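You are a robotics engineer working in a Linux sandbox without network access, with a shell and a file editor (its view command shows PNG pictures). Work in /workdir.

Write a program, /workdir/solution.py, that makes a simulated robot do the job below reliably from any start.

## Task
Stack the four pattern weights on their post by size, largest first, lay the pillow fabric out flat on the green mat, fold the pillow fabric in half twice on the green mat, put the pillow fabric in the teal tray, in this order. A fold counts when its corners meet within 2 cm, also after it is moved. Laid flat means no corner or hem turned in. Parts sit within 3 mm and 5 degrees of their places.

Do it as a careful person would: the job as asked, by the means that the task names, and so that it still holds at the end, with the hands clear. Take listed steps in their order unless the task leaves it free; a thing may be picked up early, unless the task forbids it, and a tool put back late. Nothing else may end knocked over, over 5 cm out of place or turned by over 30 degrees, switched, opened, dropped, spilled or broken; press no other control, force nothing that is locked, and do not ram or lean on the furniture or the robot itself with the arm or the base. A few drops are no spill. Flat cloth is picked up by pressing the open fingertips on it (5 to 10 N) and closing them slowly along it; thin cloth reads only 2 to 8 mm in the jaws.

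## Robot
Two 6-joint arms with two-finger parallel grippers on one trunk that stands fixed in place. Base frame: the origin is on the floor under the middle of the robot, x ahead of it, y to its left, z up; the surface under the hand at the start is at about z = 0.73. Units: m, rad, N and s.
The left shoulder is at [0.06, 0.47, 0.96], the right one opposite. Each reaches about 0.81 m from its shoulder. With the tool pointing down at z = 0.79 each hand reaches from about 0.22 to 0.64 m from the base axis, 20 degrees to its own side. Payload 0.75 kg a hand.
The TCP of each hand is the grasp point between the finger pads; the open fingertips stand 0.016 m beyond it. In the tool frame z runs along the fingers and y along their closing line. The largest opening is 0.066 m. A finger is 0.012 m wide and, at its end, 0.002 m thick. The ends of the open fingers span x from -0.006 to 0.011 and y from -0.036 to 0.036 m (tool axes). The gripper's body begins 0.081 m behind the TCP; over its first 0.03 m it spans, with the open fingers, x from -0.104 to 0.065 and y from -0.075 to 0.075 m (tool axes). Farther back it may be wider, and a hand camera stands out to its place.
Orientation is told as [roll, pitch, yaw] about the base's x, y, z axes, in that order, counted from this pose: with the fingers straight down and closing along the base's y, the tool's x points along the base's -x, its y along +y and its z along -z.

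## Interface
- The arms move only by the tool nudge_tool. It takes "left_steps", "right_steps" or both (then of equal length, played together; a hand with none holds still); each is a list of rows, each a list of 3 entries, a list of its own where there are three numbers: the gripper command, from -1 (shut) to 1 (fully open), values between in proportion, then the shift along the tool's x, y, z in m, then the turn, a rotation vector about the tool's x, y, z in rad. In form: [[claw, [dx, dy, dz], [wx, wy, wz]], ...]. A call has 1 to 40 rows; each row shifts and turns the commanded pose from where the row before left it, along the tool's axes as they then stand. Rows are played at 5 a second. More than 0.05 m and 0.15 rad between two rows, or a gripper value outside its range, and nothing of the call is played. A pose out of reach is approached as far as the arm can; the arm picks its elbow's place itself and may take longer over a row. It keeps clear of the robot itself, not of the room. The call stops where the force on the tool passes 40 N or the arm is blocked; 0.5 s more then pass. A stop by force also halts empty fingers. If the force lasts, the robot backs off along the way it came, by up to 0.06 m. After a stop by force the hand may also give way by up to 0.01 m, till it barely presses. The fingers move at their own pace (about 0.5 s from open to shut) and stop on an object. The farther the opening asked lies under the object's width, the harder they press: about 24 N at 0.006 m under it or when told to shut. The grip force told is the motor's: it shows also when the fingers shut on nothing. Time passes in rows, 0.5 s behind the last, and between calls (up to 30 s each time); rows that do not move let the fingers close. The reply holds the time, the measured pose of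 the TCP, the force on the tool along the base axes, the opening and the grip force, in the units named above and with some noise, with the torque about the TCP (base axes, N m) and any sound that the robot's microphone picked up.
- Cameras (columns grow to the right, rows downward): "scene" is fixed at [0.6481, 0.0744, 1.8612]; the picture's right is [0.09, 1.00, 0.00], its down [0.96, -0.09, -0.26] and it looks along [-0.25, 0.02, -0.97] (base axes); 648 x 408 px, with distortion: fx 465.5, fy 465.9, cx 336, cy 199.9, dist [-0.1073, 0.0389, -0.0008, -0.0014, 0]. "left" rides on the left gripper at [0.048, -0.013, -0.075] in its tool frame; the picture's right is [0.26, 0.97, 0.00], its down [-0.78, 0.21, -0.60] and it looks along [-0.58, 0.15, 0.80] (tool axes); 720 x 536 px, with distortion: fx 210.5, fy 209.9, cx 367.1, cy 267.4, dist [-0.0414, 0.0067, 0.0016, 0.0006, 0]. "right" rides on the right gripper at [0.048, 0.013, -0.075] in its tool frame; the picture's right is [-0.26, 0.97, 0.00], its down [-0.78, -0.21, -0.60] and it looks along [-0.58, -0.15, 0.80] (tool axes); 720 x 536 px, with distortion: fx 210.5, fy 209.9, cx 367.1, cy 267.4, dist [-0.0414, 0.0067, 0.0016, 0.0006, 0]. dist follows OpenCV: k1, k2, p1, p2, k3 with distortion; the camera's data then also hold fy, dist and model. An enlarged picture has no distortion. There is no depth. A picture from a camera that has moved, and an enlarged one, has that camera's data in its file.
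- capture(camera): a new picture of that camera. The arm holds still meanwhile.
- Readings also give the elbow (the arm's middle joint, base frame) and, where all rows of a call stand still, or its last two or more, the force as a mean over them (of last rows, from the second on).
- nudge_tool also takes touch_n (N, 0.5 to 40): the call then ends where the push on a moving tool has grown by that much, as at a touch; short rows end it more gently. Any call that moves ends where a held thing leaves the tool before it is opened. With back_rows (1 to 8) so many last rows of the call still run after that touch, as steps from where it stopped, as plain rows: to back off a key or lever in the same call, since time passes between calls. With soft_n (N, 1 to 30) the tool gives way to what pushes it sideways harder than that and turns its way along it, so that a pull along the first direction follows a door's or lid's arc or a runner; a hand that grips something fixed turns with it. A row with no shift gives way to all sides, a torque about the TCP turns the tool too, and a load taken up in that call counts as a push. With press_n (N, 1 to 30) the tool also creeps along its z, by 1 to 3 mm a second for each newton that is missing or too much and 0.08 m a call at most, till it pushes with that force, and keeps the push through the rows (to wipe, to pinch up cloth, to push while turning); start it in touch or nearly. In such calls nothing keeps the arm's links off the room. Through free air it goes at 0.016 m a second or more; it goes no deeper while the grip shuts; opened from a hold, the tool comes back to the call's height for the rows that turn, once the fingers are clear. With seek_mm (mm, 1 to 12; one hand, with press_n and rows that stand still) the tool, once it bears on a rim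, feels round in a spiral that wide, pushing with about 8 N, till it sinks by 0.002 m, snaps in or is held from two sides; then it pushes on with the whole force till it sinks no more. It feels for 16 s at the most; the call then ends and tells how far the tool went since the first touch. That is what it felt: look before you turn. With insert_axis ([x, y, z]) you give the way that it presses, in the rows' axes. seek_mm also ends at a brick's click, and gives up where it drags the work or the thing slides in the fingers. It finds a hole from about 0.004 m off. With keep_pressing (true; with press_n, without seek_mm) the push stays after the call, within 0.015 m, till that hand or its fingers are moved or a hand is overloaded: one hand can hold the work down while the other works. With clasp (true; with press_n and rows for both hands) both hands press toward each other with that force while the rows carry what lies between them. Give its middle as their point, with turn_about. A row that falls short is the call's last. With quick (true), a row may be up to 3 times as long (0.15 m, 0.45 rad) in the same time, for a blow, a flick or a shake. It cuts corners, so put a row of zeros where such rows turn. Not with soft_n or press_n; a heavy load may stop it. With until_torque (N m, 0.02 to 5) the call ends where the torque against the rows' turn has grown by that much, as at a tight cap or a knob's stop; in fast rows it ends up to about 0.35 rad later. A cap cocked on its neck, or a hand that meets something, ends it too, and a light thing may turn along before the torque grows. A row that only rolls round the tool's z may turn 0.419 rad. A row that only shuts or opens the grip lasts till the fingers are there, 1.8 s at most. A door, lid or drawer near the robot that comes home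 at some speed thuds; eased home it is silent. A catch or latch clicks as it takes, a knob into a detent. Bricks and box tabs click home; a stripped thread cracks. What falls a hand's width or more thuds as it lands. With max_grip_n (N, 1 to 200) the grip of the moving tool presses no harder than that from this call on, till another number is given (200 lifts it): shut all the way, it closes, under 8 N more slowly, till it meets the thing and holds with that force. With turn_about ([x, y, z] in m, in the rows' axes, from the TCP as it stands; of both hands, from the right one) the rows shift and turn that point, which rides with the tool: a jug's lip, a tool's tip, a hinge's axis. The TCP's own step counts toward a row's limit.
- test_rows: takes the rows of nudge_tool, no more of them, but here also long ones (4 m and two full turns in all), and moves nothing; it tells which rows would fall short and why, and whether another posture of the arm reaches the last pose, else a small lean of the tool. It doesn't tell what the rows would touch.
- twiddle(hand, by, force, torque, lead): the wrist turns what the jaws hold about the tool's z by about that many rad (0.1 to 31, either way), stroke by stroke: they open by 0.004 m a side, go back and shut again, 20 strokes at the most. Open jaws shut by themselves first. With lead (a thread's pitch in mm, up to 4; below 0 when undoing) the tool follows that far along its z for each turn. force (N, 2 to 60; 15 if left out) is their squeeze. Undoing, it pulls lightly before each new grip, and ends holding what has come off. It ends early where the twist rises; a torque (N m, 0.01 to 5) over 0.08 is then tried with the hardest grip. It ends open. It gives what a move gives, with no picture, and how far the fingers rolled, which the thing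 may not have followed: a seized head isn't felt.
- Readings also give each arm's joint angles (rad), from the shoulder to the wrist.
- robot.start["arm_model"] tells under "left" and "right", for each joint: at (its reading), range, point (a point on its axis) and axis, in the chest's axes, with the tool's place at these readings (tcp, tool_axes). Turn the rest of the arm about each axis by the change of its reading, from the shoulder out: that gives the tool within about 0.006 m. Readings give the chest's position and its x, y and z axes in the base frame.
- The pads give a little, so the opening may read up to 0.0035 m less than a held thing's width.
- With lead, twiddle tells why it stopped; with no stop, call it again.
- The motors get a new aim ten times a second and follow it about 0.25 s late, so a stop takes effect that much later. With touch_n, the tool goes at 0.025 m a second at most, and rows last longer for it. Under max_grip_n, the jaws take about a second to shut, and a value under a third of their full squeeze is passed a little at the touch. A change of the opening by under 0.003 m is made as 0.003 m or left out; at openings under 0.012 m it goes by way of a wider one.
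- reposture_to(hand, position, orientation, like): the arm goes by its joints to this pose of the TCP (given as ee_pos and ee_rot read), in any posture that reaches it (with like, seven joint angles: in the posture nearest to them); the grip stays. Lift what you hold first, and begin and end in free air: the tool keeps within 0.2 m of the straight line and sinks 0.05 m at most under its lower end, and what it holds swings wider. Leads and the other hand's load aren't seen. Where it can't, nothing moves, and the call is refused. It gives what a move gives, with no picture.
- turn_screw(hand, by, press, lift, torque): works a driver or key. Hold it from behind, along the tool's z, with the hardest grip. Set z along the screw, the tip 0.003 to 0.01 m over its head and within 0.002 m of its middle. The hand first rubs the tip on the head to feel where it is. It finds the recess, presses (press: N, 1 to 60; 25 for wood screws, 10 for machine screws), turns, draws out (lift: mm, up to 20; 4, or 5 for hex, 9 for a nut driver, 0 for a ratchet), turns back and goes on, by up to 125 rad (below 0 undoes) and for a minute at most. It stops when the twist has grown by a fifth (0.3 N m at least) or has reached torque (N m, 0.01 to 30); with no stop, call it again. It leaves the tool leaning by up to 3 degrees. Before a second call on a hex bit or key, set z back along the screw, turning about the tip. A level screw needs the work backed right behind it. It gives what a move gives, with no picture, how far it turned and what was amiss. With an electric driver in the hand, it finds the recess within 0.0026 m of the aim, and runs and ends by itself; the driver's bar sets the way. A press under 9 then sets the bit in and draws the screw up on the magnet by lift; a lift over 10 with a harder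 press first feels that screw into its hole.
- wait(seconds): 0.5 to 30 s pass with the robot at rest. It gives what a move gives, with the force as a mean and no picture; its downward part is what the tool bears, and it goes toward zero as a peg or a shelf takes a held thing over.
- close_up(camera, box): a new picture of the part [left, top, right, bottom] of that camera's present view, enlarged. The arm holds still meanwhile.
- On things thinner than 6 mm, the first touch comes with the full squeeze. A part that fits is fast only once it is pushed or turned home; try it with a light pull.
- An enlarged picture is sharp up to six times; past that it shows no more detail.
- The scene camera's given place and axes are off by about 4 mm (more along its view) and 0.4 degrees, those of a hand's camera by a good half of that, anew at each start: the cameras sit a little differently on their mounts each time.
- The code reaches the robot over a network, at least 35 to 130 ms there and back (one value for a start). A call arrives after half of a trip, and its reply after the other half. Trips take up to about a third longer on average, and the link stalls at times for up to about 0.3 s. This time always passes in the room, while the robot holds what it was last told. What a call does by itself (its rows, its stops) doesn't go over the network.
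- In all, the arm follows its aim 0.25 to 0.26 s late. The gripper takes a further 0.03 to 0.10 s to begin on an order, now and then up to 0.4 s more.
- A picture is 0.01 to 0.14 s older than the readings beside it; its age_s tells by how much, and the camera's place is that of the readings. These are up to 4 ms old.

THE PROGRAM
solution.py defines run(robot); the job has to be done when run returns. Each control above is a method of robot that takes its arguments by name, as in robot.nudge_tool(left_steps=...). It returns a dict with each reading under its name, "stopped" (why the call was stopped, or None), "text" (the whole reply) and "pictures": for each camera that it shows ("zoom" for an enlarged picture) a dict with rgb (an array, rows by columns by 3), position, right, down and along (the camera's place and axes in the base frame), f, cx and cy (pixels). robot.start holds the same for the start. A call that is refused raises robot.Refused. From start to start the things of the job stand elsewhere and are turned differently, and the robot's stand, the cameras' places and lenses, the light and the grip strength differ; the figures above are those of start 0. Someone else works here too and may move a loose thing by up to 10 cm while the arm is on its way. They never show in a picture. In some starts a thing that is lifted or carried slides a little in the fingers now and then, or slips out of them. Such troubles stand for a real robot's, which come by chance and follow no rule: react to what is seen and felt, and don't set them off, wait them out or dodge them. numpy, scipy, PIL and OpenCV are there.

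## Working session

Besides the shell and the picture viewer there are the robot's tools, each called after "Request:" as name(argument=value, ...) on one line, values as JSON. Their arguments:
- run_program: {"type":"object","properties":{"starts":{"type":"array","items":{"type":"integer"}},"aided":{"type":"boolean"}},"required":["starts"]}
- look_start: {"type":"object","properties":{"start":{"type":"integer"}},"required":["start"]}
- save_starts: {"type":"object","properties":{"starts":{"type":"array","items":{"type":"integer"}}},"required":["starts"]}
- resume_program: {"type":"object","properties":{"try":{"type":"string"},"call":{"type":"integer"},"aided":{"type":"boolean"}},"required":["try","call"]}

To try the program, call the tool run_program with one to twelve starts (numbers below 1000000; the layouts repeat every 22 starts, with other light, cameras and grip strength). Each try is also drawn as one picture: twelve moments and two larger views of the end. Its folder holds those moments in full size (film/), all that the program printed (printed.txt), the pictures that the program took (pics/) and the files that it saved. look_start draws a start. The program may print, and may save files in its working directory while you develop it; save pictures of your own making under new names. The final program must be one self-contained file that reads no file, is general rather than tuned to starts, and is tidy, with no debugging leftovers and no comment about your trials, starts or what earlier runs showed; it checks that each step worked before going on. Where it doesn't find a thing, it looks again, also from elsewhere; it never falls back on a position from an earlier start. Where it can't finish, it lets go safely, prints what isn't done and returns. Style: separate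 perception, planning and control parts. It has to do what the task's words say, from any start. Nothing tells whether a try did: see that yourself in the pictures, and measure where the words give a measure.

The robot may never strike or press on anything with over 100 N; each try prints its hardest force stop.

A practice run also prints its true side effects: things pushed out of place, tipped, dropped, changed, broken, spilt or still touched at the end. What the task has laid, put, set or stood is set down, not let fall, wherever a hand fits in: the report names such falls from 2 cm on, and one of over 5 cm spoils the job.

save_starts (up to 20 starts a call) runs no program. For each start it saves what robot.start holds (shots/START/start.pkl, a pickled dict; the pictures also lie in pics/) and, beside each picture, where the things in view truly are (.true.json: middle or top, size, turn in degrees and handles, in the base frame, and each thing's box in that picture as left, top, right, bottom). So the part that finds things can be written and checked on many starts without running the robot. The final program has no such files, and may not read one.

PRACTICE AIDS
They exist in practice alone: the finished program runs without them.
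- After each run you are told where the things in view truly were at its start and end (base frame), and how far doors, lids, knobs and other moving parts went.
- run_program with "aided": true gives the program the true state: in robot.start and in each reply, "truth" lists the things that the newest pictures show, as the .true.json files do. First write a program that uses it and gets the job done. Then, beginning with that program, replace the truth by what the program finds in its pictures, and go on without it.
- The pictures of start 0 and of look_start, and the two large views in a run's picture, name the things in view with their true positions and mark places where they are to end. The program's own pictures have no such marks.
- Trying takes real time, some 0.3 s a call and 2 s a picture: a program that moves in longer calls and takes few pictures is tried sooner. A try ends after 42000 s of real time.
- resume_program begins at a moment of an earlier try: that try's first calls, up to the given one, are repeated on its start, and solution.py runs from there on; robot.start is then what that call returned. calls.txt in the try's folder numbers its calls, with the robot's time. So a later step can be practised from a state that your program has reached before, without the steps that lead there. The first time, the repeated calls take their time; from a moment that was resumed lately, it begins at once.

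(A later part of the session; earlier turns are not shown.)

```bash
cd /workdir; cat dev.py; cat fig.py e74.py e38.py; cat v.sh; cat tmp/f2.py; python3 tmp/f2.py 149
```

```text
# ---------------------------------------------------------------- development hooks
import pickle, time, base64, zlib, traceback
np.set_printoptions(precision=4, suppress=True, linewidth=220)
_LOG = open('log.txt', 'w'); _VIEWS = []; _T0 = time.time()
def log(*a): print(f'[{Spy.n} {Spy.t:.0f}s {time.time()-_T0:.0f}r]', *a, file=_LOG, flush=True)
class Spy:
    n = 0; t = 0.; truth = {}; rig = None; states = {}
    def __init__(s, robot): s._r = robot; s.start = robot.start; s.Refused = robot.Refused; Spy.truth = {t['name']: t for t in robot.start.get('truth', [])}
    def __getattr__(s, name):
        def call(**kw):
            Spy.n += 1
            r = getattr(s._r, name)(**kw); Spy.t = r.get('t', Spy.t)
            Spy.truth.update({t['name']: t for t in r.get('truth', [])})
            extra = [l for l in r['text'].split('\n') if not l.startswith(('t:', 'left_', 'right_', 'chest', 'left joints', 'right joints', 'taken', 'stops so far')) and 'of its own' not in l]
            if extra: log('   >>', name, extra)
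            if Spy.rig is not None:
                d = {k: v for k, v in Spy.rig.__dict__.items() if k in ('command', 'aim', 'lead', 'jaws', 'reading', 'adrift')}
                if 't' in r: d['reading'] = r
                d['reading'] = {k: v for k, v in d['reading'].items() if k not in ('pictures', 'truth', 'text', 'arm_model')}
                d['command'] = {h: tuple(p) for h, p in d['command'].items()}
                Spy.states[Spy.n] = pickle.dumps(d)
            return r
        return call
def _spy_view(name):
    plain = getattr(Rig, name)
    def f(self, *a, **k):
        v = plain(self, *a, **k)
        _VIEWS.append(dict(n=Spy.n, kind=name, hand=a[0] if a and isinstance(a[0], str) else None, pose=tuple(v.pose), focal=v.focal, centre=v.centre, distortion=v.distortion,
                           png=cv2.imencode('.jpg', v.rgb, [cv2.IMWRITE_JPEG_QUALITY, 96, cv2.IMWRITE_JPEG_SAMPLING_FACTOR, cv2.IMWRITE_JPEG_SAMPLING_FACTOR_444])[1], tips={h: tuple(self.tip(h)) for h in HANDS}, opening={h: self.opening(h) for h in HANDS}, truth=dict(Spy.truth)))
        return v
    setattr(Rig, name, f)
_spy_view('hand_view'); _spy_view('scene_view')
_plain_init = Rig.__init__
def _init(self, robot): _plain_init(self, robot); Spy.rig = self
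Rig.__init__ = _init
def where(rig, *hands):
    for h in hands or HANDS:
        t, g = rig.tip(h), rig.goal(h)
        log('  ', h, t.point, 'err', (1000 * (t.point - g.point)).round(1), np.degrees(turn_vector(t.axes @ g.axes.T)).round(1), 'F', rig.reading[h + '_wrist_force'], 'o', rig.opening(h), 'q', rig.angles(h).round(2))
def fab():
    f = Spy.truth.get('pillow fabric')
    if f: log('   fabric', f['own_corners'], 'open', f['lies_open'], 'top', f['top_z'], {k: v for k, v in f.items() if k not in ('name', 'corners', 'own_corners', 'lies_open', 'top_z', 'centre')}); return np.array(f['own_corners'])
def off_truth(name, p):
    name = {0.058: 'large', 0.05: 'medium', 0.042: 'small', 0.034: 'tiny'}[name] + ' pattern weight' if not isinstance(name, str) else {'basket': 'remnant basket', 'weight tray': 'pattern weight tray'}.get(name, name)
    if name in Spy.truth and 'off' in KEEP: return 'off', (1000 * (p - KEEP['off'][:2] - Spy.truth[name]['centre'][:2])).round(1).tolist(), Spy.truth[name]['centre'][2]
KEEP = {}
def restore(robot):
    D = pickle.loads(zlib.decompress(base64.b64decode(STATE)))
    key = lambda r: np.r_[r['t'], r['left_ee_pos'], r['right_ee_pos']]
    d = min(D, key=lambda d: np.abs(key(pickle.loads(d['state'])['reading']) - key(robot.start)).sum()); Spy.which = D.index(d) if 0 else [x is d for x in D].index(True)
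    log('resumed', d['name'], d['n'], key(pickle.loads(d['state'])['reading']) - key(robot.start))
    real = robot.start; robot.start = d['start']
    for p in robot.start['pictures'].values(): p['rgb'] = np.zeros(p['rgb'], np.uint8)
    rig = Rig(robot); rig.__dict__.update(pickle.loads(d['state'])); rig.command = {h: Pose(*p) for h, p in rig.command.items()}
    for h in HANDS: rig.arms[h].errors = d['errors'][h]
    rig.gains = d.get('gains', rig.gains)
    rig.scene.pose = Pose(*d['scene']); Spy.n = d['n']; KEEP.update(d['keep'])
    return rig, Rectangle(*KEEP['mat'])
def run(robot):
    spy = Spy(robot)
    try: main(spy)
    except BaseException: log(traceback.format_exc()); print(traceback.format_exc()[-600:])
    rig = Spy.rig; st = dict(spy.start); st['pictures'] = {c: {**p, 'rgb': p['rgb'].shape} for c, p in st['pictures'].items()}
    pickle.dump(dict(start=st, states=Spy.states, errors={h: rig.arms[h].errors for h in HANDS}, scene=tuple(rig.scene.pose), gains=rig.gains, keep=KEEP), open('state.pkl', 'wb'))
    pickle.dump(_VIEWS, open('views.pkl', 'wb')); log('end')
FOCALS=[465,328,323,335,377,316,358,452,301,287,336,358,420,373,321,294,409,330,454,510,494,323]
def variant(rig, starts):
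    return int(np.argmin([abs(FOCALS[s] + 0.5 - rig.scene.focal[0]) for s in starts]))
def true_obstacles():
    out = []; off = KEEP['off'][:2]
    for name, size, h in (('teal tray', None, 0.04), ('remnant basket', None, 0.06), ('pattern weight tray', None, 0.012), ('weight post', 0.088, 0.012), ('weight post', 0.05, 0.084)):
        t = Spy.truth.get(name)
        if t: out.append(Obstacle(Rectangle.around(Rectangle(np.array(t['centre'][:2]) + off, np.array([size, size] if size else t['size'][:2]), 0 if size else np.radians(t['yaw'])).corners), h))
        else: log('no truth of', name)
    return out
def gaps():
    if not Spy.truth: return
    C = np.array(Spy.truth['pillow fabric']['own_corners']); D = 1000 * length(C[:, None] - C[None]); log('   GAPS', [int(D[a, b]) for a, b in ((0, 1), (1, 2), (2, 3), (3, 0), (0, 2), (1, 3))])

def held_corners(rig):
    if not Spy.truth: return ''
    C=np.array(Spy.truth['pillow fabric']['own_corners'])+KEEP['off']
    return ' '.join(f"{h[0]}{np.argmin(d)}:{1000*d.min():.0f}" for h in HANDS for d in [length(C-rig.tip(h).point)])
def tip_error(rig,h,tip):
    if not Spy.truth: return tip
    C=np.array(Spy.truth['pillow fabric']['own_corners'])+KEEP['off']; k=np.argmin(C[:,2]); top=rig.tip(OTHER[h]).point
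    return str((1000*(top[2]-C[:,2])).round().astype(int).tolist()).replace(' ','')+('None' if tip is None else str((1000*(tip-C[k])@turn(bearing(rig.arms[h].outward(top))*UP)).round().astype(int).tolist()).replace(' ',''))
def which_corner(tip):
    if not Spy.truth: return ''
    d=length(TC()-tip.place); return f'c{np.argmin(d)}:{1000*d.min():.0f}'
def TC(): return np.array(Spy.truth['pillow fabric']['own_corners'])[:,:2]+KEEP['off'][:2]
def cg(tag=''):
    if not Spy.truth: return
    C=np.array(Spy.truth['pillow fabric']['own_corners']); C=1000*(C-[0,0,.73]); D=length(C[:,None]-C[None])
    if D.max()>200: out=pairs()
    else: out=[int(D.max())]+(C-[*C[:,:2].mean(0),0]).round().astype(int).tolist()
    log('NOTE',tag+str(out).replace(' ',''))
def mark():
    if Spy.truth: C=np.array(Spy.truth['pillow fabric']['own_corners']); k=sorted(np.argsort(C[:,2])[:2],key=lambda i:C[i,1]); KEEP['mark']=(k,C[k,:2])
def moved():
    if Spy.truth: k,B=KEEP['mark']; log('NOTE mv'+str((1000*(np.array(Spy.truth['pillow fabric']['own_corners'])[k,:2]-B)).round().astype(int).tolist()).replace(' ',''))
def top_error(place):
    if not Spy.truth: return ''
    C=np.array(Spy.truth['pillow fabric']['own_corners'])+KEEP['off']; k=np.argmax(C[:,2]-(length(C[:,:2]-place)>0.06))
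    return str((1000*(place-C[k,:2])).round().astype(int).tolist()).replace(' ','')
def resumed(robot):
    rig,mat=restore(robot); table=Table(mat); view=rig.scene_view()
    for name,t in (('teal tray','teal tray'),('basket','remnant basket'),('weight tray','pattern weight tray')):
        table.see_vessel(view,name,np.array(Spy.truth[t]['centre'][:2]) if t in Spy.truth else np.array([.65,.33]),0.1)
    survey(rig,table); return rig,table
def polar(tag):
    f=Spy.truth['pillow fabric']; C=1000*np.array(f['own_corners']); m=C[:,:2].mean(0); r=unit(m-1000*np.array(f['centre'][:2]))
    P=(C[:,:2]-m)@np.array([r,leftward(r)]).T; s=lambda v:str(v.round().astype(int).tolist()).replace(' ','')
    log('NOTE',tag,int(length(C[:,None]-C[None]).max()),'r'+s(P[:,0]),'t'+s(P[:,1]),'z'+s(C[:,2]-730))
def modes(tag):
    if not Spy.truth: return
    f=Spy.truth['pillow fabric']; C=1000*np.array(f['own_corners']); m=C[:,:2].mean(0); r=unit(m-1000*np.array(f['centre'][:2]))
    P=(C[:,:2]-m)@np.array([r,leftward(r)*KEEP.get('tsign',1)]).T; s=lambda v:str(v.round().astype(int).tolist()).replace(' ','')
    M=np.array([[1,-1,-1,1],[-1,-1,1,1],[1,-1,1,-1]])/2   # half c0c3 - c1c2, inner - outer, skew
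    log('NOTE',tag,int(length(C[:,None]-C[None]).max()),'r'+s(M@P[:,0])+'t'+s(M@P[:,1])+'z%d'%(C[:,2].max()-730))
def TC3(): return 1000*np.array(Spy.truth['pillow fabric']['own_corners'])
def ss(v): return str(np.round(v).astype(int).tolist()).replace(' ','')
def pairs(): C=TC3(); return ss(C[0]-C[1])+ss(C[3]-C[2])
P=dict(b1=0.002,t1=0.,bl=0.002,br=0.002,inset=0.025,lean=0.5,swing=0)
CHOICES={}
def draw(rig):
    rng=KEEP.setdefault('rng',np.random.default_rng(int(rig.scene.focal[0]*100)+KEEP.get('seed',0)))
    for k,v in CHOICES.items(): P[k]=v[rng.integers(len(v))]
    log('NOTE P',' '.join(f'{k}={P[k]}' for k in CHOICES))
def swing_test(rig,fold):
    g={h:rig.goal(h) for h in HANDS}
    if P['swing'] and fold is FIRST_FOLD and g['left'].point[2]>0.85:
        cg('pre'); rig.move({h:[raised(shifted(g[h],[d,0]),0.02) for d in [0,-0.092]*4] for h in HANDS},speed=0.24,rest=4); rig.move(g,speed=0.1,rest=3)
def true_slant():
    if not Spy.truth: return ''
    d=TC()[1]-TC()[3]; return np.sign(d[0]*d[1])
def halves():
    C=TC3(); j=int(np.argsort(length(C-C[0]))[1]); KEEP['H']=np.array([1 if i in (0,j) else -1 for i in range(4)]); KEEP['L']=np.array([1 if i in (0,4-j) else -1 for i in range(4)])
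    KEEP['L']*=1 if KEEP['L']@C[:,2]>0 else -1
def md(tag,r):
    """modes along r (from the crease to the ends) and t (from the first crease to the hems): half, outer-inner, skew"""
    C=TC3(); r=unit(np.array(r,float)); t=leftward(r); t=t*np.sign(t@(C[:,:2].mean(0)-1000*np.array(Spy.truth['pillow fabric']['centre'][:2])))
    H=KEEP['H']*(1 if KEEP['H']@C[:,2]>0 else -1); M=np.array([H,KEEP['L'],[1,-1,1,-1]])/2
    log('NOTE',tag,int(length(C[:,None]-C[None]).max()),'r'+ss(M@C[:,:2]@r)+'t'+ss(M@C[:,:2]@t)+'z'+ss(C[:,2]-730))
def two(tag):
    if not Spy.truth: return
    C=TC3(); j=np.argsort(length(C-C[0]))[1]; k,l=[i for i in (1,2,3) if i!=j]; log('NOTE',tag,f'0-{j}'+ss(C[0]-C[j])+f'{k}-{l}'+ss(C[k]-C[l]))

def relate():
    if not Spy.truth: return
    C=TC3(); k=np.argsort(C[:,0]); mv=sorted(k[:2],key=lambda i:C[i,2]); low=mv[0]; st=sorted(k[2:],key=lambda i:abs(i-low)==2)
    KEEP['rel']=[(st[1],st[0]),(mv[1],st[0]),(mv[0],st[0])]; log('NOTE near',ss(C[mv[0]]-C[mv[1]]))
def shot(rig,h):
    if not Spy.truth: return
    rig.hand_view(h); C=TC3(); log('NOTE',*[ss(C[a]-C[b]) for a,b in KEEP['rel'][1:]])

def note_gap(corner,T,O,h):
    loc=lambda q:1000*np.r_[corner.axes@(q[:2]-O[:2]),q[2]-TABLE_Z]
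    if Spy.truth: C=TC3()/1000+KEEP['off']; log('NOTE gap',round(1000*length(np.r_[(T-O)[:2],h])),ss(loc(T)),'true',round(1000*length(C[:,None]-C[None]).max()),ss([loc(c) for c in C]))
    else: log('NOTE gap',round(1000*length(np.r_[(T-O)[:2],h])),ss(loc(T)))
FIG=np.float32(np.frombuffer(base64.b64decode(b'c7bDtmm34rdctnO0zbF4r3arYaICJRApZCryKgUr1SoJKz4rTytNKy8rBCveKrcqvCk7KKkelKn1r22zmrU1t/m3g7cptjS0nrDVqlMatyZAJ04ixqVarpOyOLUCty64mLjLuNK45riyuKG4gbbWtou3Dbj3thO1EbPLsGitLag+HDMnXykkKkgqNSovKnUqoyqpKpAqZCouKtoptiiYJZ6gJKzcsC+0GbattzC4ybdetlS0wrAjq5UYgiYMJxoh/aVvrq2yVrU5t1a4y7gFuQ65FbnuuNy4drbXtrO3P7g2uK22L7WpsxCx3q14qcqg6iHfJTkn4icrKFEoWChAKDcoByhDJ50l4CBKozqrCLAYs2q1VrdluKS4NbjYtqK0H7H8q4eSMCbtJl4h1KVlrsSyhrWjt6y4PrmJuZm5f7l4uWa5RLa2trm3UbituFC4ULfTtU60+rHkr/2sFapGpz2kfKB0m/mUI5Vnmcyc26BGpNim5qk7rWuw/7IitQO3Yrj4uBG5gLhStwO1sLHErBCg7CVuJ+kjGaTGrXeyfrXat++4pLkFuh+6Bbr+uey5Xbbqthy4yLgouRq5rrj8t2+2/7Sjs96xnLB5rzmuUa28rIGsu6wIrWKt6q1zrlqvfLD0sf2zTbXhtkK48LhOuTe5rbiqt3G1krIyrtSl2CQBKPEl9pqJrLGxIrWrt/y407lKum+6W7pKukO63rV8tgG427h4ua25ebn1uEu4QbcXtiu1erTnsxOzc7IRshayPLJssqiyA7Nns92zWLQNtfm1GbcquLm4Hbkqufe4sbjit/O1A7R8sBer05D+Jj0nmBohqrGwk7Q1t9y4z7lZuoe6e7peumS68bSZtUS3obhyueW58bm9uUa5wLhAuKi3CLeCthC2uLWOtZm1srXMtey1GLY7tl+2pbYct6y3J7hjuIW4jbh+uGK4V7jst7m2JLXFskKvJqkPHfAlTCHlp5evCbSxtqu4sblFune6cLpZulK6qbOCtEa2Prg8ueS5Kboeuvi5prlSuQS5wriGuFO4LLgfuCu4OrhGuFK4WrhZuFC4Rbg+uCG4/7e3t3G3Orcut2C3wLfMt6K3i7bqtFeysa7RqEGQYh30pnGuRLNDtnq4h7kdukq6O7obuiK6f7Hcsj61mrftuMG5NbpXukO6OLoOuua5vrmVuW+5VrlTuV+5brl0uXK5ablJuQ65vrhbuNu3C7dUtse1ebWWtVu2QbcCuBq4F7jHtvS0TbLGrt+pVqWGqECu2rL+tVS4XrnquQG6yrm5uaS5UK/2sD60n7aCuHe5EbpWumO6V7pKukS6WbpFuiy6Hrohui66Lronuhe65rmTuRC5cbiYt2q2ZbWZtBm0+bO1tNu1T7dUuK+4pLhjuP+2AbVtsoavjaxUrDyvELP2tUW4Q7m4uae5Wrn7uNW4Waynrn+ydrXRt+y4obkGujO6Srphunm6h7qSupe6k7qZupe6kLp7uj+637lJuYS4Ure2tV20tbJ7sUSxVbJftBm2AbjUuE+5UblJuX+4BrcUtfWy27AssDuxBrRMtly4Q7mWuVG5v7gquOG3haeCq3ywH7Q7the41rhNuaO567k1uni6pLq2urm6xbrJusm6v7qKuh66fLmkuE23WbVks/Sw7K76rVqv+bHJtPm2jLhgudu57bnguVO5eLget3m1QbRfs/ezCbUWt6C4YrmJuRG5QLj4tmC23hxSpAStdbFvtBu2Xrc2uMG4RLnQuUu6nbrHuta63Lrfuty6ybpmur253ribt2e18rIJsGKsnqnSqvGuwLKntQ64HLnYuT66U7o3uuu5R7mNuLC3hbbZtfG1jbYkuAe5l7mSuQa5A7g0tnu1JShQJMmm1a1Lsa+z+bQqtoy3hLhUuQi6gLq8utq65brouta6q7oauj65JbjktWKz46+jqqqjh6FNqcivALSctpe4k7ktunq6jbptulK657lquem4c7giuBm4TLjRuHe50rmnuQ259bcDtjm12SneKHQi9ablrDmwPrJstO610rfwuNC5Ybqpusy62brbur+6brq2uay41rZdtKiwOqtInQIj2Rz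JqYiwmbRit/q44rliup+6srqiupC6W7oUusi5eLk1uRi5K7liucu5+7m+uSy5IbhNtn+1fiqqKb8mSIxpqAOtVbDBsha1Q7fIuLu5VLqdurm6xLrBupm6JLpMuRu4kLVVsnOtOKNLJU0mViFdqvaw47SptxW597l3urS6zbrKuri6qLqGul66LLrvube5mbmfuc6587nFuVK5bLgLt0e2Jyl+KHslRRaOplisNLA8s0a1bLffuMi5U7qRuqa6rLqiumu64LnsuE+3prTJsGuquh9+J4wmpyFKqtqwvLRft+W4yLlXuqu62LrgutK6xrq7uq+6irpFuua5i7lpuWG5lLmruUW50LgXuIm3OR7lFGOiWqgtrB+vwLFDtM+1BrgVudy5TLp8uo26kbqCukO6uLmzuNi2QrQ9sDWpYyDdJv8l/SEmqTCwJbSItmq4WbkFunm6v7rcutm6zrrHusK6rbpXusy5MLnWuM+4BrlouWW5IrnHuIy4GKvdq/ysl65vsJyxGrPztL22V7g0uc65IrpJul26Z7pduiG6lbnDuCW3rbQmsUOsA6FRI5gkgQFwpjGudbJLtXW3u7iPuS26kLrAusi6yLrMusW6rbpRuqO52LhAuDy4hLgjuYO5arlsuVa5l60Krjevp7DtsX6zubTvtVe3ZbgDuXC5rrnVufa5EboYuvO5h7nFuOG3pLUos9Wvuao4o4EY8Zb7pxisn7AOtBy2ILgdueS5ZrqmurO6uLrCuse6p7pTup+5w7gWuOG3UrgPubC52LnDud25irDgsLixzrIAtKe0YbUxthS39rdduKW41bj7uCm5Wrl+uYO5UrnWuBG417b6tKOyBbBRrHionqUiqJqs4K+dske1g7fYuL25Vbqguqu6r7q2ur+6nLplusq5BrlkuDK4srhEufe5Oro7ujy6kLHisauyk7M4tJ+0ArVltcq1LbaEts62F7dvt963Mbh0uKe4uLiYuDq4Pbd7tgW1TLMAsZqup6w8rMut27Bgs0q1hLfbuMS5YLqpurC6qbqmuqm6lLpHugy6gLkFudq4O7mwuUW6irqTupC6DbFPseaxd7Kwst+yDbM4s1qzfrPHsxi0W7SwtB+1rLVOtvC2fLfdtwC4xrcNt7u2kLVZtJCyBrFqsPKwzbLNtFy2IbgiufS5frqyuq66lbp7umu6ZrpHugK6yrmwuZi52bkluou6vrrGusS6o67xrl+vlK+Dr1avIq/krq2uqK75rpyvQLDVsJixkbK9s4e0P7UFts62ebfOt3W31bYrthi1K7R1s+2znLTRtZG3triNuTS6lbqruo+6WLoXuue53bnxuQG6BboLuiG6QLp3urO61LrZuti6HKhqqOWo7Kh5qMunwabFpfqk6KQNpoKo2asvraquJbAJsRiyeLN9tF61l7artx646LcFt/C1ELWutPG0xrUht2e4OrnquWO6k7qGukG63LlquRC5+rgsuYy58Lk4umC6e7qaur2607rZutm6jCULJTkkFiSgJEMlwyVAJrwmTyVcI0Yam6PoqB+sxq1Er1OwTLHtsp+0sLUMt/S3C7h8t4m2s7VPtWW1LbaOt564bbkNum+6dbo3ury5FrlwuPe3s7cluL+4b7n+uVa6grqduri6zLrSutO6typ1Kg8q8CkLKicqOCoOKrYpXSkXKBki+aSvq6CugbBJsbKxCrLEsiW0+LQktva297ZWtne1wbR+tKy0dbXgtla4OrntuU+6NrrCuRy5Ibibtq+1cLUqtrS3ybiduSu6drqcurm6y7rWutu6gixTLAwspittKzMrryp+KlYqmykOJw2dQ6vyrzuyCLSNtKy0kbR/tKy0uLRXtZm1NLV1tFezPbL3sZiyFbSHtXq3xrifuRO63LlouZO44LaytFqzMLNwtDS2NrhAuf+5bLqlusi617riuum6tSx9LCUsyCtqKxYrzCqOKhoqvSi0Iemoaq/hshC1WLYGtxK3p7YKtgm1wLSetBO0qbISsY2vFq4arsyvf7E3tEi2TLhJudG5kLkVuQW4qLUZs6ewu7C5sk61wrcNueu5bbqyute65brnuu26sCyKLDss5it7KyIrzipfKmUp9CU8pI6tG7IWtRS3SriouJu47LdutoC1o7Qnszex+64zrMeo8aaTqjCu/bDCs7S1AbgPuZC5bbmyuAK3iLQ5seau767bsQ21qLcOufO5d7q5utm657rpuui6tiySLEQs9yuJKykruSrsKQ8o7gt3q9uwdbS/tmu4JblcudC4P7j5tma1kbPQsHytAql5oCodHaRtqCCtHrFqtH22Q7giuXm5RLleuDO2drPVr4WtH67msUK1+Lc1uQ+6hLq2us662rrduty6ryyRLEYs/SuJKxErXSrjKKAinKi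Ir4GzB7YsuB65rbmKuSK5VLiotoC0VLFUrYKn5BhSJCsch6BmqpKv57Jytae30rhsuXq5GrkZuJO1V7I9rnSsJa5RsqC1M7hkuS26kLqyusG6x7rGusS6pCyFLDws5itfK7cqiSkFJkqkoa0/slG1rbfluKO537mruQi58LeCtZqyda4UqI4euCVrI4ePsalAr5ayGLUXt4S4RrmauYS5+Li8txO1grEjrV2rLa6Wstq1Urh+uT26l7q0uru6uLq7uru6lyx1LCostSsPKxwqPShHGFir7rCStPe2nrh/uf+55LmKuaS4zLZMtH6whqoEGKgmMye0ICSoo657sh21Frd6uD65uLnFuZK527hVt6i00rArrAmqs61dsrq1QbhuuTK6lLq5ur+6u7q9ur26iSxmLBYseyuuKlwpMyVIpsOuSbMOtkC4RLnxuTi64rlNuTi4wrWcstmtiaSNJW8opCaqnJOsmbHXtAW3g7hQudm5D7r4uZ65wLj7tky0O7B1qsiom6yVsTW17bctuQe6gbq5usq6v7rEusS6fCxWLAAsPitJKoooLR7dqv6wzLRlt+C4vrk8ukO607kNubK367QesVOr5xojKNAoJyZzpDquE7MKtku4S7nwuUS6RbopuqW5rLi6tgu0la/bqFqnSKpssGa0AbfBuLu5WbquutW6w7rJusm6Ziw/LM4rASvoKXUnIqBLrXiyy7U+uFq5E7pkukS6wLnTuBG3RLQFsEuoUiQVKS4pLyXjpmevA7Sttqa4rLlQuoG6gbpHuqy5printvCzR6/9p+ultqZVrviy7bU+uFe5HbqUutK6xrrDusS6QywfLJ0r1SqhKScmOqXvrrqzjbakuLC5Q7pvukK6qrmkuKO227P3rlml9SWLKTgpNiSYqDOwV7QCt8+40LloupO6mrpZurq5uLjUtiW0xa9FqBWkn6EWrEGx3rRut+q41rlvusG6vLqyurG6DiznK2gruyqCKXQlC6exrxu0vbaxuLi5Srpyuj66pbmSuF62UrM8riWj5iZ6KRgpaiOdqcawzbSXtxO5AbqHuqG6oLpputa55LhCt5K0kbDjqcWiz5+zqKyv57N7toS4kblHuqu6qLqbupi6TisvK+cqdSpiKUYlZadIrwG0ybbEuMu5V7pwukG6mrl+uDS2ArPPrV2hWSctKf4o3SPvqfKw8rTGtyq5ErqPuqW6n7p0uv+5I7ngtzW1p7FyrAulgKTqpJitf7K4tTC4VrkkupS6jLqDun+6YSleKWMpWym7KN8kxaYnr/GzvrbBuMy5WbpuukK6nbmPuGm2dbOArnmk7CZBKQMpnCQ/qaiwvrSLtw+5/bmAuqC6nbqBuiy6arlOuAO2IbO4rrmof6dQp22snbE4te63LbkIuni6bLpuumi6NiGxIWcj/ySFJeghZqbjrkizVLaMuKG5QLpquki6t7m9uOC2MLTwrw+oDSU+KRkpEiZ/p/mvP7T0tsi4xrlaupK6mLqMuk26sbmzuPa2hbT9sG+sL6pOrJetaLEQtcW3HLn5uWG6YbpculS6/Km3qcSoRabloU6ggqdsroKyqLUwuFq5Grpkule64rkCuY233LQKsd6qmx+LKBYpfyeQoziuI7Metl64crkhune6jbqRumS68bkbuQW4tLU6sxqw6a0Vr4CwvbJYtfu3K7n8uU+6W7pPukO6RbAtsKSvRK6GrFSqXaoArn+yQrWwtxS59blbum26FLpSuS+4tLVuslGt7KD3JtYoQShDjWGsqrEqtb63B7nXuUy6erqNunO6JrqCuZi4FbcOtdqyeLHbsdOzorRatky4XrkTukm6W7pEujW6zbO8s2KzhLI1scKvRa4nr/qxL7XAt/a43blZuoK6RrqluZ+4pLYFtJOvz6dRJHwokSiNIlupRrA8tLm2kriFuRi6YLqFun66S7riuSu5SbjEtjy1m7S+tK21rrbut8q4qLk2uly6X7o1uhy6qbWytai1SrWNtEmz2rGJseeyErVut+u447lpupC6brruuQe5kLfctAuxCqtPHOknhyj4JRGlPK7gstK1Jrgxuee5Tbp7uoW6a7oourO5BblOuHa39LYQt9G3e7jnuHW5/LlXunO6ZLozuhq6Y7attjO3Nremtry12bRptMi0FbYNuCS5A7p9upu6frojulq5MbiwtWuycK2/ovglayitJoSbhaytsSC1pLfwuLy5OrqAuo26hbpeuhq6sLkxud24sbi8uAC5arm7uQa6Trp4uou6c7pKujS6era0tie367cnuMm3B7eKtrW2sbenuIa5N7qUuqa6ibpAupa5jLiGtgK0+68eqTIgRCdhJRYWsarSsJ20Jbe+uJ65LbqDup+6m7qJumO6MLr6ucq5sbm6ueK5Hbp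Rumu6h7qUup+6jbpuul66ara9tni3DrgpuGm4eLhVuGi4xrhcufq5cbqpuq+6lbpXusq55bh0twG1wbE9rQGlbSL/JCyYbKkosC60sLaNuH65H7qBurC6ubqoupa6fbpsuly6VLpaum66hbqXuqO6qbqruqi6mLp+unK6PLaJtjm3DLhguIK4kLjQuBm5eLnjuUW6iLqsurK6orpzugW6SblFuD+2EbSYsCmsiKScFxyeuqlDr36zLLZPuFK5B7p3uqm6wLrIur66qbqfupi6lLqYuqO6rbqzurW6uLqzup66g7pkulW6prUJtvy247c4uJi41LgEuT25j7nxuU26j7q0ury6qLqRukm6trnfuLC3j7VHs0GwZaxRqPym1auJrwKzvrUZuCy57blmup66u7rKutC6y7q/urG6r7q1ur26wrrBury6ubqmuoC6Uroiug26b7WqtWS2VrcguDa4m7gJuW+5yLkgumq6n7q+usm6v7qbuny6G7pzuZm4QbdRtUOzubAurresQK2OsE2zsLUEuBW51rlUuo66qrq6usK6xLrDusO6x7rHus26z7rIusC6rLqFuk+6A7q4uZe5BrY9trS2ILeWtxy4Grh3uOu4aLneuT26frqnusC6zrq0uoK6WbrvuUu5frg3t4e1IrQ5svmwprCOsSi087UMuAq5xbk/umq6e7qGupS6orqwur66zrrcut2627rQurm6lrpeuge6lLkfueq4w7YKt5i37rfct7K3+bfDtza4sLg2ubK5FLpdupG6sbq9upO6Xbo6uty5RrmQuKe3UbY4tWm0/rMrtBm1eLYnuAG5trkNuhi6E7obuje6YbqMurC6zLrfuuq65rrVurS6e7okuqS5+LhUuA+4cbfSt0m4f7hfuAW4breKt7m3/7eAuAi5hbntuTy6crqSup66Z7pCui265Llmudq4ULiet8K2MLYitsG22bdKuA+5jLmeuXu5Yrlxua65BLpYupi6wbrYuuK657rUuqO6UbrUuSS5Rbj6tla27rcuuKG49LjSuF64u7cMt0O39LcTuGS43bhSube5BLpBunC6e7pPujK6J7r6ua+5U7nluHm4JrgDuBe4Rbh9uPa4ELnWuJO4ebinuBa5o7kiunu6sLrMutW627rFuoS6FLpuuZC4ILdktbS0A7g6uKm46LjduLm4P7jAt1q3crcHuO+3NbiVuPu4XLm4uQy6ULpsuky6ILoeuvu5uLlbufO4mLhZuDi4J7hsuG24ILiJtwm3Grflt6G4Ybn/uWe6oLq8usS6zLqqula6yLn4uOa3wLUHtK6yJrhcuMq4Ern/uKe4iLhruDa4BLjUt7+3YrextyG4gbjxuGe50bkhulK6Trojuuq5srlYue24g7g+uBS4B7iJt7y27rVQtSu13bVNt4a4TbnzuWO6mLqvuru6trqGuh66b7l6uK62dbSfsWWwFrhHuLC4ALkKudu4mriMuI+4ZbgRuLi32raJtqm2LbcDuIq4FbmOuei5Iroqug+62bmDuRK5l7gouEu3QbZHtWy0n7M+s1S0uLVlt4u4XrkCumm6nbqzurS6nrpguuC5ELnzt4q1srJArwutRbeUtyO4d7ituM+4xbiuuJK4abgPuHW3zbbztXa1m7U8tj+3O7jUuFG5obm6uZ25T7nbuEy4YrcqtgG17rM8siGx3bBIsny0A7awt8C4jrkquo66qrq1uq26i7o4upy5q7j3toW04rBErLGoe7bBtmC397cyuF24ibi1uKe4ebgxuLC327YctpO1YLWQtf21+7YbuJ646rjtuKy4O7hXtyC26rSSs5yxE7BIriaufLAWs+e0mbZXuEO5+bl0uq+6urq8uqq6eLoOulK5QbgCtjqz4a4cqHKeJbZsthC3ubceuFO4gbiluKy4ibg3uIu3lba/tS+1ArVutdu1GbYJt8S3A7i6t/a27LXKtFyzWbFHr6ysT6psqgWuh7Hms+61D7gMudG5Wbqtuse6ybrDuqS6Y7riuQe5trcjta6xdqwonpIjzrUHtpS2Mbe9txu4TLh0uH+4XbgTuF+3jrbXtXm1TrVUtay117UntkO2A7ZgtXq0+7IZsd6uHawUqKyi06KhqpmvLrIhtWK3wrihuT66n7rPuti62LrFupy6TLq3ucO4B7dstGWwVanAIR8ntLb7tqC3JLhjuI64pbiluIu4XbgbuL23Xrcgt/q207aXtgC2zrVTtb20BrRjsq6wQq5Tq2+mRJZOIlciaqNPrGmwKLRvtlm4UrkLuoa6ybrguui63bq/uo66NrqSuY64gbars+OuqaW3JZAorLcFuG641LgVuRW57bizuJG4Z7hwuIq4fLhzuGK4JLgYt661NLVXtISyn7D6rY+qz6TUHFYltif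FJwsjfqUQreixMbWat+O4u7lQuq261Lrquum60rqxun66Irp3uWm4ELbRso6tlqB5JyYpK7hguNG4IrkpuSa5ELntuMa4n7h8uK+47rj4uLa4I7iqtoO1jLRcssOvHKz2pWodLSaQKFspcCkuKPgiDaeYrjazCrZAuEa5/7l0ury657r3uuy6yrqeum+6FbpnuUu4wrVAsrGs2ZMPKCQpWriNuPi4TLljuUi5FrnmuMe4vrjGuNa4CrkIuZu4BLijthy1H7PzrwqrTaFtJFkojikLKjUqqCmjKNQhealCsB+0l7aBuHO5H7qVutq697r8uu66x7qQumK6DLpiuTe4mrX4sUqskhgOKPAoaLiduAq5TblAuem4ebgguAC4LLiZuBq5PbkgubG46rcatiW0kLCOq96e2yX0KP8pSSp0KlkqHyqXKF4Z96tBsb+0J7fCuKm5Qrqcus+64brjuty6xbqMuk66AbpfuTW4nLUCsmSsvxHHJ+UoUbh5uMO41riMuAK45LYlthW2z7YTuMy4QrkduX24IbfYtIKxs6xXoTQmQyk/KpoqoyqjKrcqIyr3J2agNq0YskW1xrf1uLa5K7psuo+6l7qeuqK6m7qDujq667lbuUO4yLVjsgOtKZ+zJpYoD7gnuES4H7hEt/O1zrREtJa0xrWDt5O4+7jDuO23srXjsnOuBKYhJTEpRCq1KhwrICsZK90q4SldJhmlO667sri1BrjwuIO50bnqufO5ALoWujC6RbpHuii6vrlKuVq4GLYVs0mu5qVAJFknPLdJtzC3irZXtQa0ObL1sZOzb7WXt4+4yLh+uC230LQ0sZ6rLByfKBEqkypGK3QrXitEK+kqhimBJAqoFq9Ks9u137emuOW487jyuPm4Ebk9uXe5srnbueC5rbkduXO4grYRtESwUao/mKYiBrb4taG1yrQws/yw0K+QsCGzprXIt524zbhPuJu2T7RHsOKoSCRnKXMqJytnK3ErVCskK7gq8SgLIN+pA7B0s6i1CbeKt5e3d7djt3m3xrcmuH643bgvuWG5YLkDuVi4BrfitNyx2a2hqJCkmbR6tAi0YbJYsJWtAK3wrzWzorXRt6e4tbgRuPe1VrMcr6ym8SW3KcYqJitsK3UrPyvhKi8q5if/nSqso7B5s/O0brVptSO14rTNtPG0UrXytcO2rLdGuKO427jXuDy4crfYtQK0+LD1rZOsXLIYsjexkK+ErG2p3qqMryyz0bUEuKy4mbivt2e1QrJhrROgTyh5KhcrUitlK1wrCCt1KmspLyXVpaGtaLGmsyG0v7Pjsv6xabFKsZ+xaLKjs6C0kLWNtoO3K7hsuGq4erfbtkq1n7N/sbewM7Dpr2auHKzAp1mkUamQr3uzDLYhuLG4g7hXt/+0grE3rDEdBSmwKkwreythKykrwCorKhMpQSOhqOyuELJvs36zc7L9sHev661YrautEq+fsBOy1rPstAC2FLf/t0O4tLdVt262D7Xxsxyzw65Oruysxak7pHag2qitr6WzKLYsuLO4erg2t9i0PLGYq60gGynCKlwrhSthKw0rpCoiKv8o5iKbqPquJLJesz2zBbJwsDqum6zvqyisGq0Nr+OwlLJItGS1jrahty+487d5t+a2lrWAtBO0'),np.float16).reshape(76,54))
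def s1(rig,table,seen): seen,KEEP['side']=turn_strip(rig,table,seen); return seen
STAGES=[fold_lengthwise,s1,lambda r,t,s:fold_crosswise(r,t,s,KEEP['side']),turn_packet,lambda r,t,s:even_corners(r,t,s,KEEP['side'],FIG),lambda r,t,s:put_in_tray(r,t,KEEP['side'],FIG)]
def main(robot):
    rig,table=resumed(robot); P.update(V.get('P',{})); log('NOTE',str(V).replace("'",'').replace(' ','')); seen=look_afresh(rig,table); KEEP.update({'side':'right',**V.get('keep',{})})
    for k in range(V.get('from',0),V.get('to',6)):
        seen=STAGES[k](rig,table,seen); log('NOTE at',Spy.n)
def main(robot):
    rig=Rig(robot); table=Table(calibrate(rig)); KEEP.update(limit=V.get('limit',300),again=V.get('again',0),seed=V.get('seed',0)); CHOICES.update(V.get('choices',{})); P.update(V.get('P',{}))
    try:
        if V.get('weights'):
            stack_weights(rig,table); Q=np.array(Spy.truth['weight post']['centre'])
            log('NOTE W',[ss(1000*(np.array(Spy.truth[n+' pattern weight']['centre'])-[*Q[:2],0.73])) for n in ('large','medium','small','tiny')])
        put_fabric_away(rig,table,[]); log('NOTE DONE',round(Spy.t))
    except StepFailed as e: log('NOTE FAILED',e)
#!/bin/bash
# v.sh experiment 'variant' run:call...
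e=$1; echo "V=$2" > tmp/v.py; shift; shift; ./mk.py $e,tmp/v.py "$@"
import sys,re; sys.path.insert(0,'/workdir')
from ld import *
ss=lambda v:'['+','.join(f'{x:3.0f}' for x in v)+']'
for r in sum((runs(p+'_*') for p in sys.argv[1:]),[]):
    L=open(f'runs/{r}/log.txt').read().splitlines()
    if not any('NOTE end' in l for l in L): continue
    V=views(r); off=state(r)['keep']['off']; num=lambda l:int(l[1:].split()[0])
    C=lambda v:1000*(np.array(v.truth['pillow fabric']['own_corners'])+off)
    for l in L:
        if 'NOTE near' not in l: continue
        n=num(l); e=next((num(x) for x in L if 'NOTE end' in x and n<num(x)<n+60),None)
        if e is None: continue
        C0=C([v for v in V if v.n<=n][-1]); k=np.argsort(C0[:,0]); mv=sorted(k[:2],key=lambda i:C0[i,0]); c0,c3=mv; c1,c2=sorted(k[2:],key=lambda i:abs(i-c0)==2)
        pv=[v for v in V if n<v.n<e and v.hand]; sh=[v for v in V if e<v.n<e+8 and v.hand][:3]
        if len(sh)<3: continue
        h=sh[0].hand; a=unit(np.r_[(C0[c2]-C0[c3])[:2],0]); R=np.array([a,-SIDE[h]*np.r_[leftward(a[:2]),0],UP])
        g=[v for v in pv if v.hand==h][-1]; T=lambda v,hh=h:1000*v.tips[hh].point; F=C(sh[2]); S=C(sh[0])
        print(r[:3],r.split('start')[1],n,h[0],len(pv),'o',round(1e4*g.opening[h]),round(1e4*pv[-1].opening[OTHER[h]]),'pre3',ss(R@(C0[c3]-T(g)))[:8],'0',ss(R@(C0[c0]-T(g)))[:8],'held3',ss(R@(C(g)[c3]-T(g))),'0',ss(R@(C(g)[c0]-T(g))),'hand',ss(R@(T(sh[0])-S[c2])),'3',ss(R@(S[c3]-T(sh[0]))),'end3',ss(R@(F[c3]-F[c2])),'0',ss(R@(F[c0]-F[c2])),'1',ss(R@(F[c1]-F[c2]))[:8])
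149 35 255 r 2 o 28 32 pre3 [-34,-22 0 [-45,-15 held3 [ -2,-15, 26] 0 [  0,-17, -2] hand [-57, 16, 22] 3 [  5,-14, 24] end3 [  0,  3,  2] 0 [-71, -1, 18] 1 [-12,  4
149 37 298 r 3 o 25 40 pre3 [-35,-16 0 [-41,-14 held3 [  2, -9, 32] 0 [ -0,-16, -0] hand [-54, 17, 19] 3 [ 10,-10, 29] end3 [  5, -1,  2] 0 [-15,  0, 19] 1 [ -6,  5
149 38 295 r 3 o 27 27 pre3 [-41,-16 0 [-48,-14 held3 [ -2, -6, 29] 0 [  1,-11,  2] hand [-53, 17, 17] 3 [  8, -6, 29] end3 [ -1,  0,  1] 0 [-12,  0,  9] 1 [ -7,  4
149 42 242 r 2 o 23 53 pre3 [-35,-13 0 [-45,-11 held3 [ -3,  2, 29] 0 [  0, -1, -4] hand [-57, 23, 21] 3 [  7,  3, 28] end3 [ 15, 14,  0] 0 [  7, 14,  8] 1 [-11,  5
149 43 351 r 2 o 35 38 pre3 [-35,-11 0 [-45, -8 held3 [ -1, -6, -3] 0 [ -1, -8, -3] hand [-54, 17, 17] 3 [ -3, -7, -4] end3 [-23,  7, 19] 0 [  7,  9, 20] 1 [ -9,  0
149 44 377 r 2 o 23 44 pre3 [-37,-16 0 [-45,-15 held3 [ -3,  2, 29] 0 [  1,-11, -1] hand [-61, 11, 18] 3 [  6,  2, 28] end3 [ -5,  7, 11] 0 [-27, -2, 24] 1 [-12,  8
```

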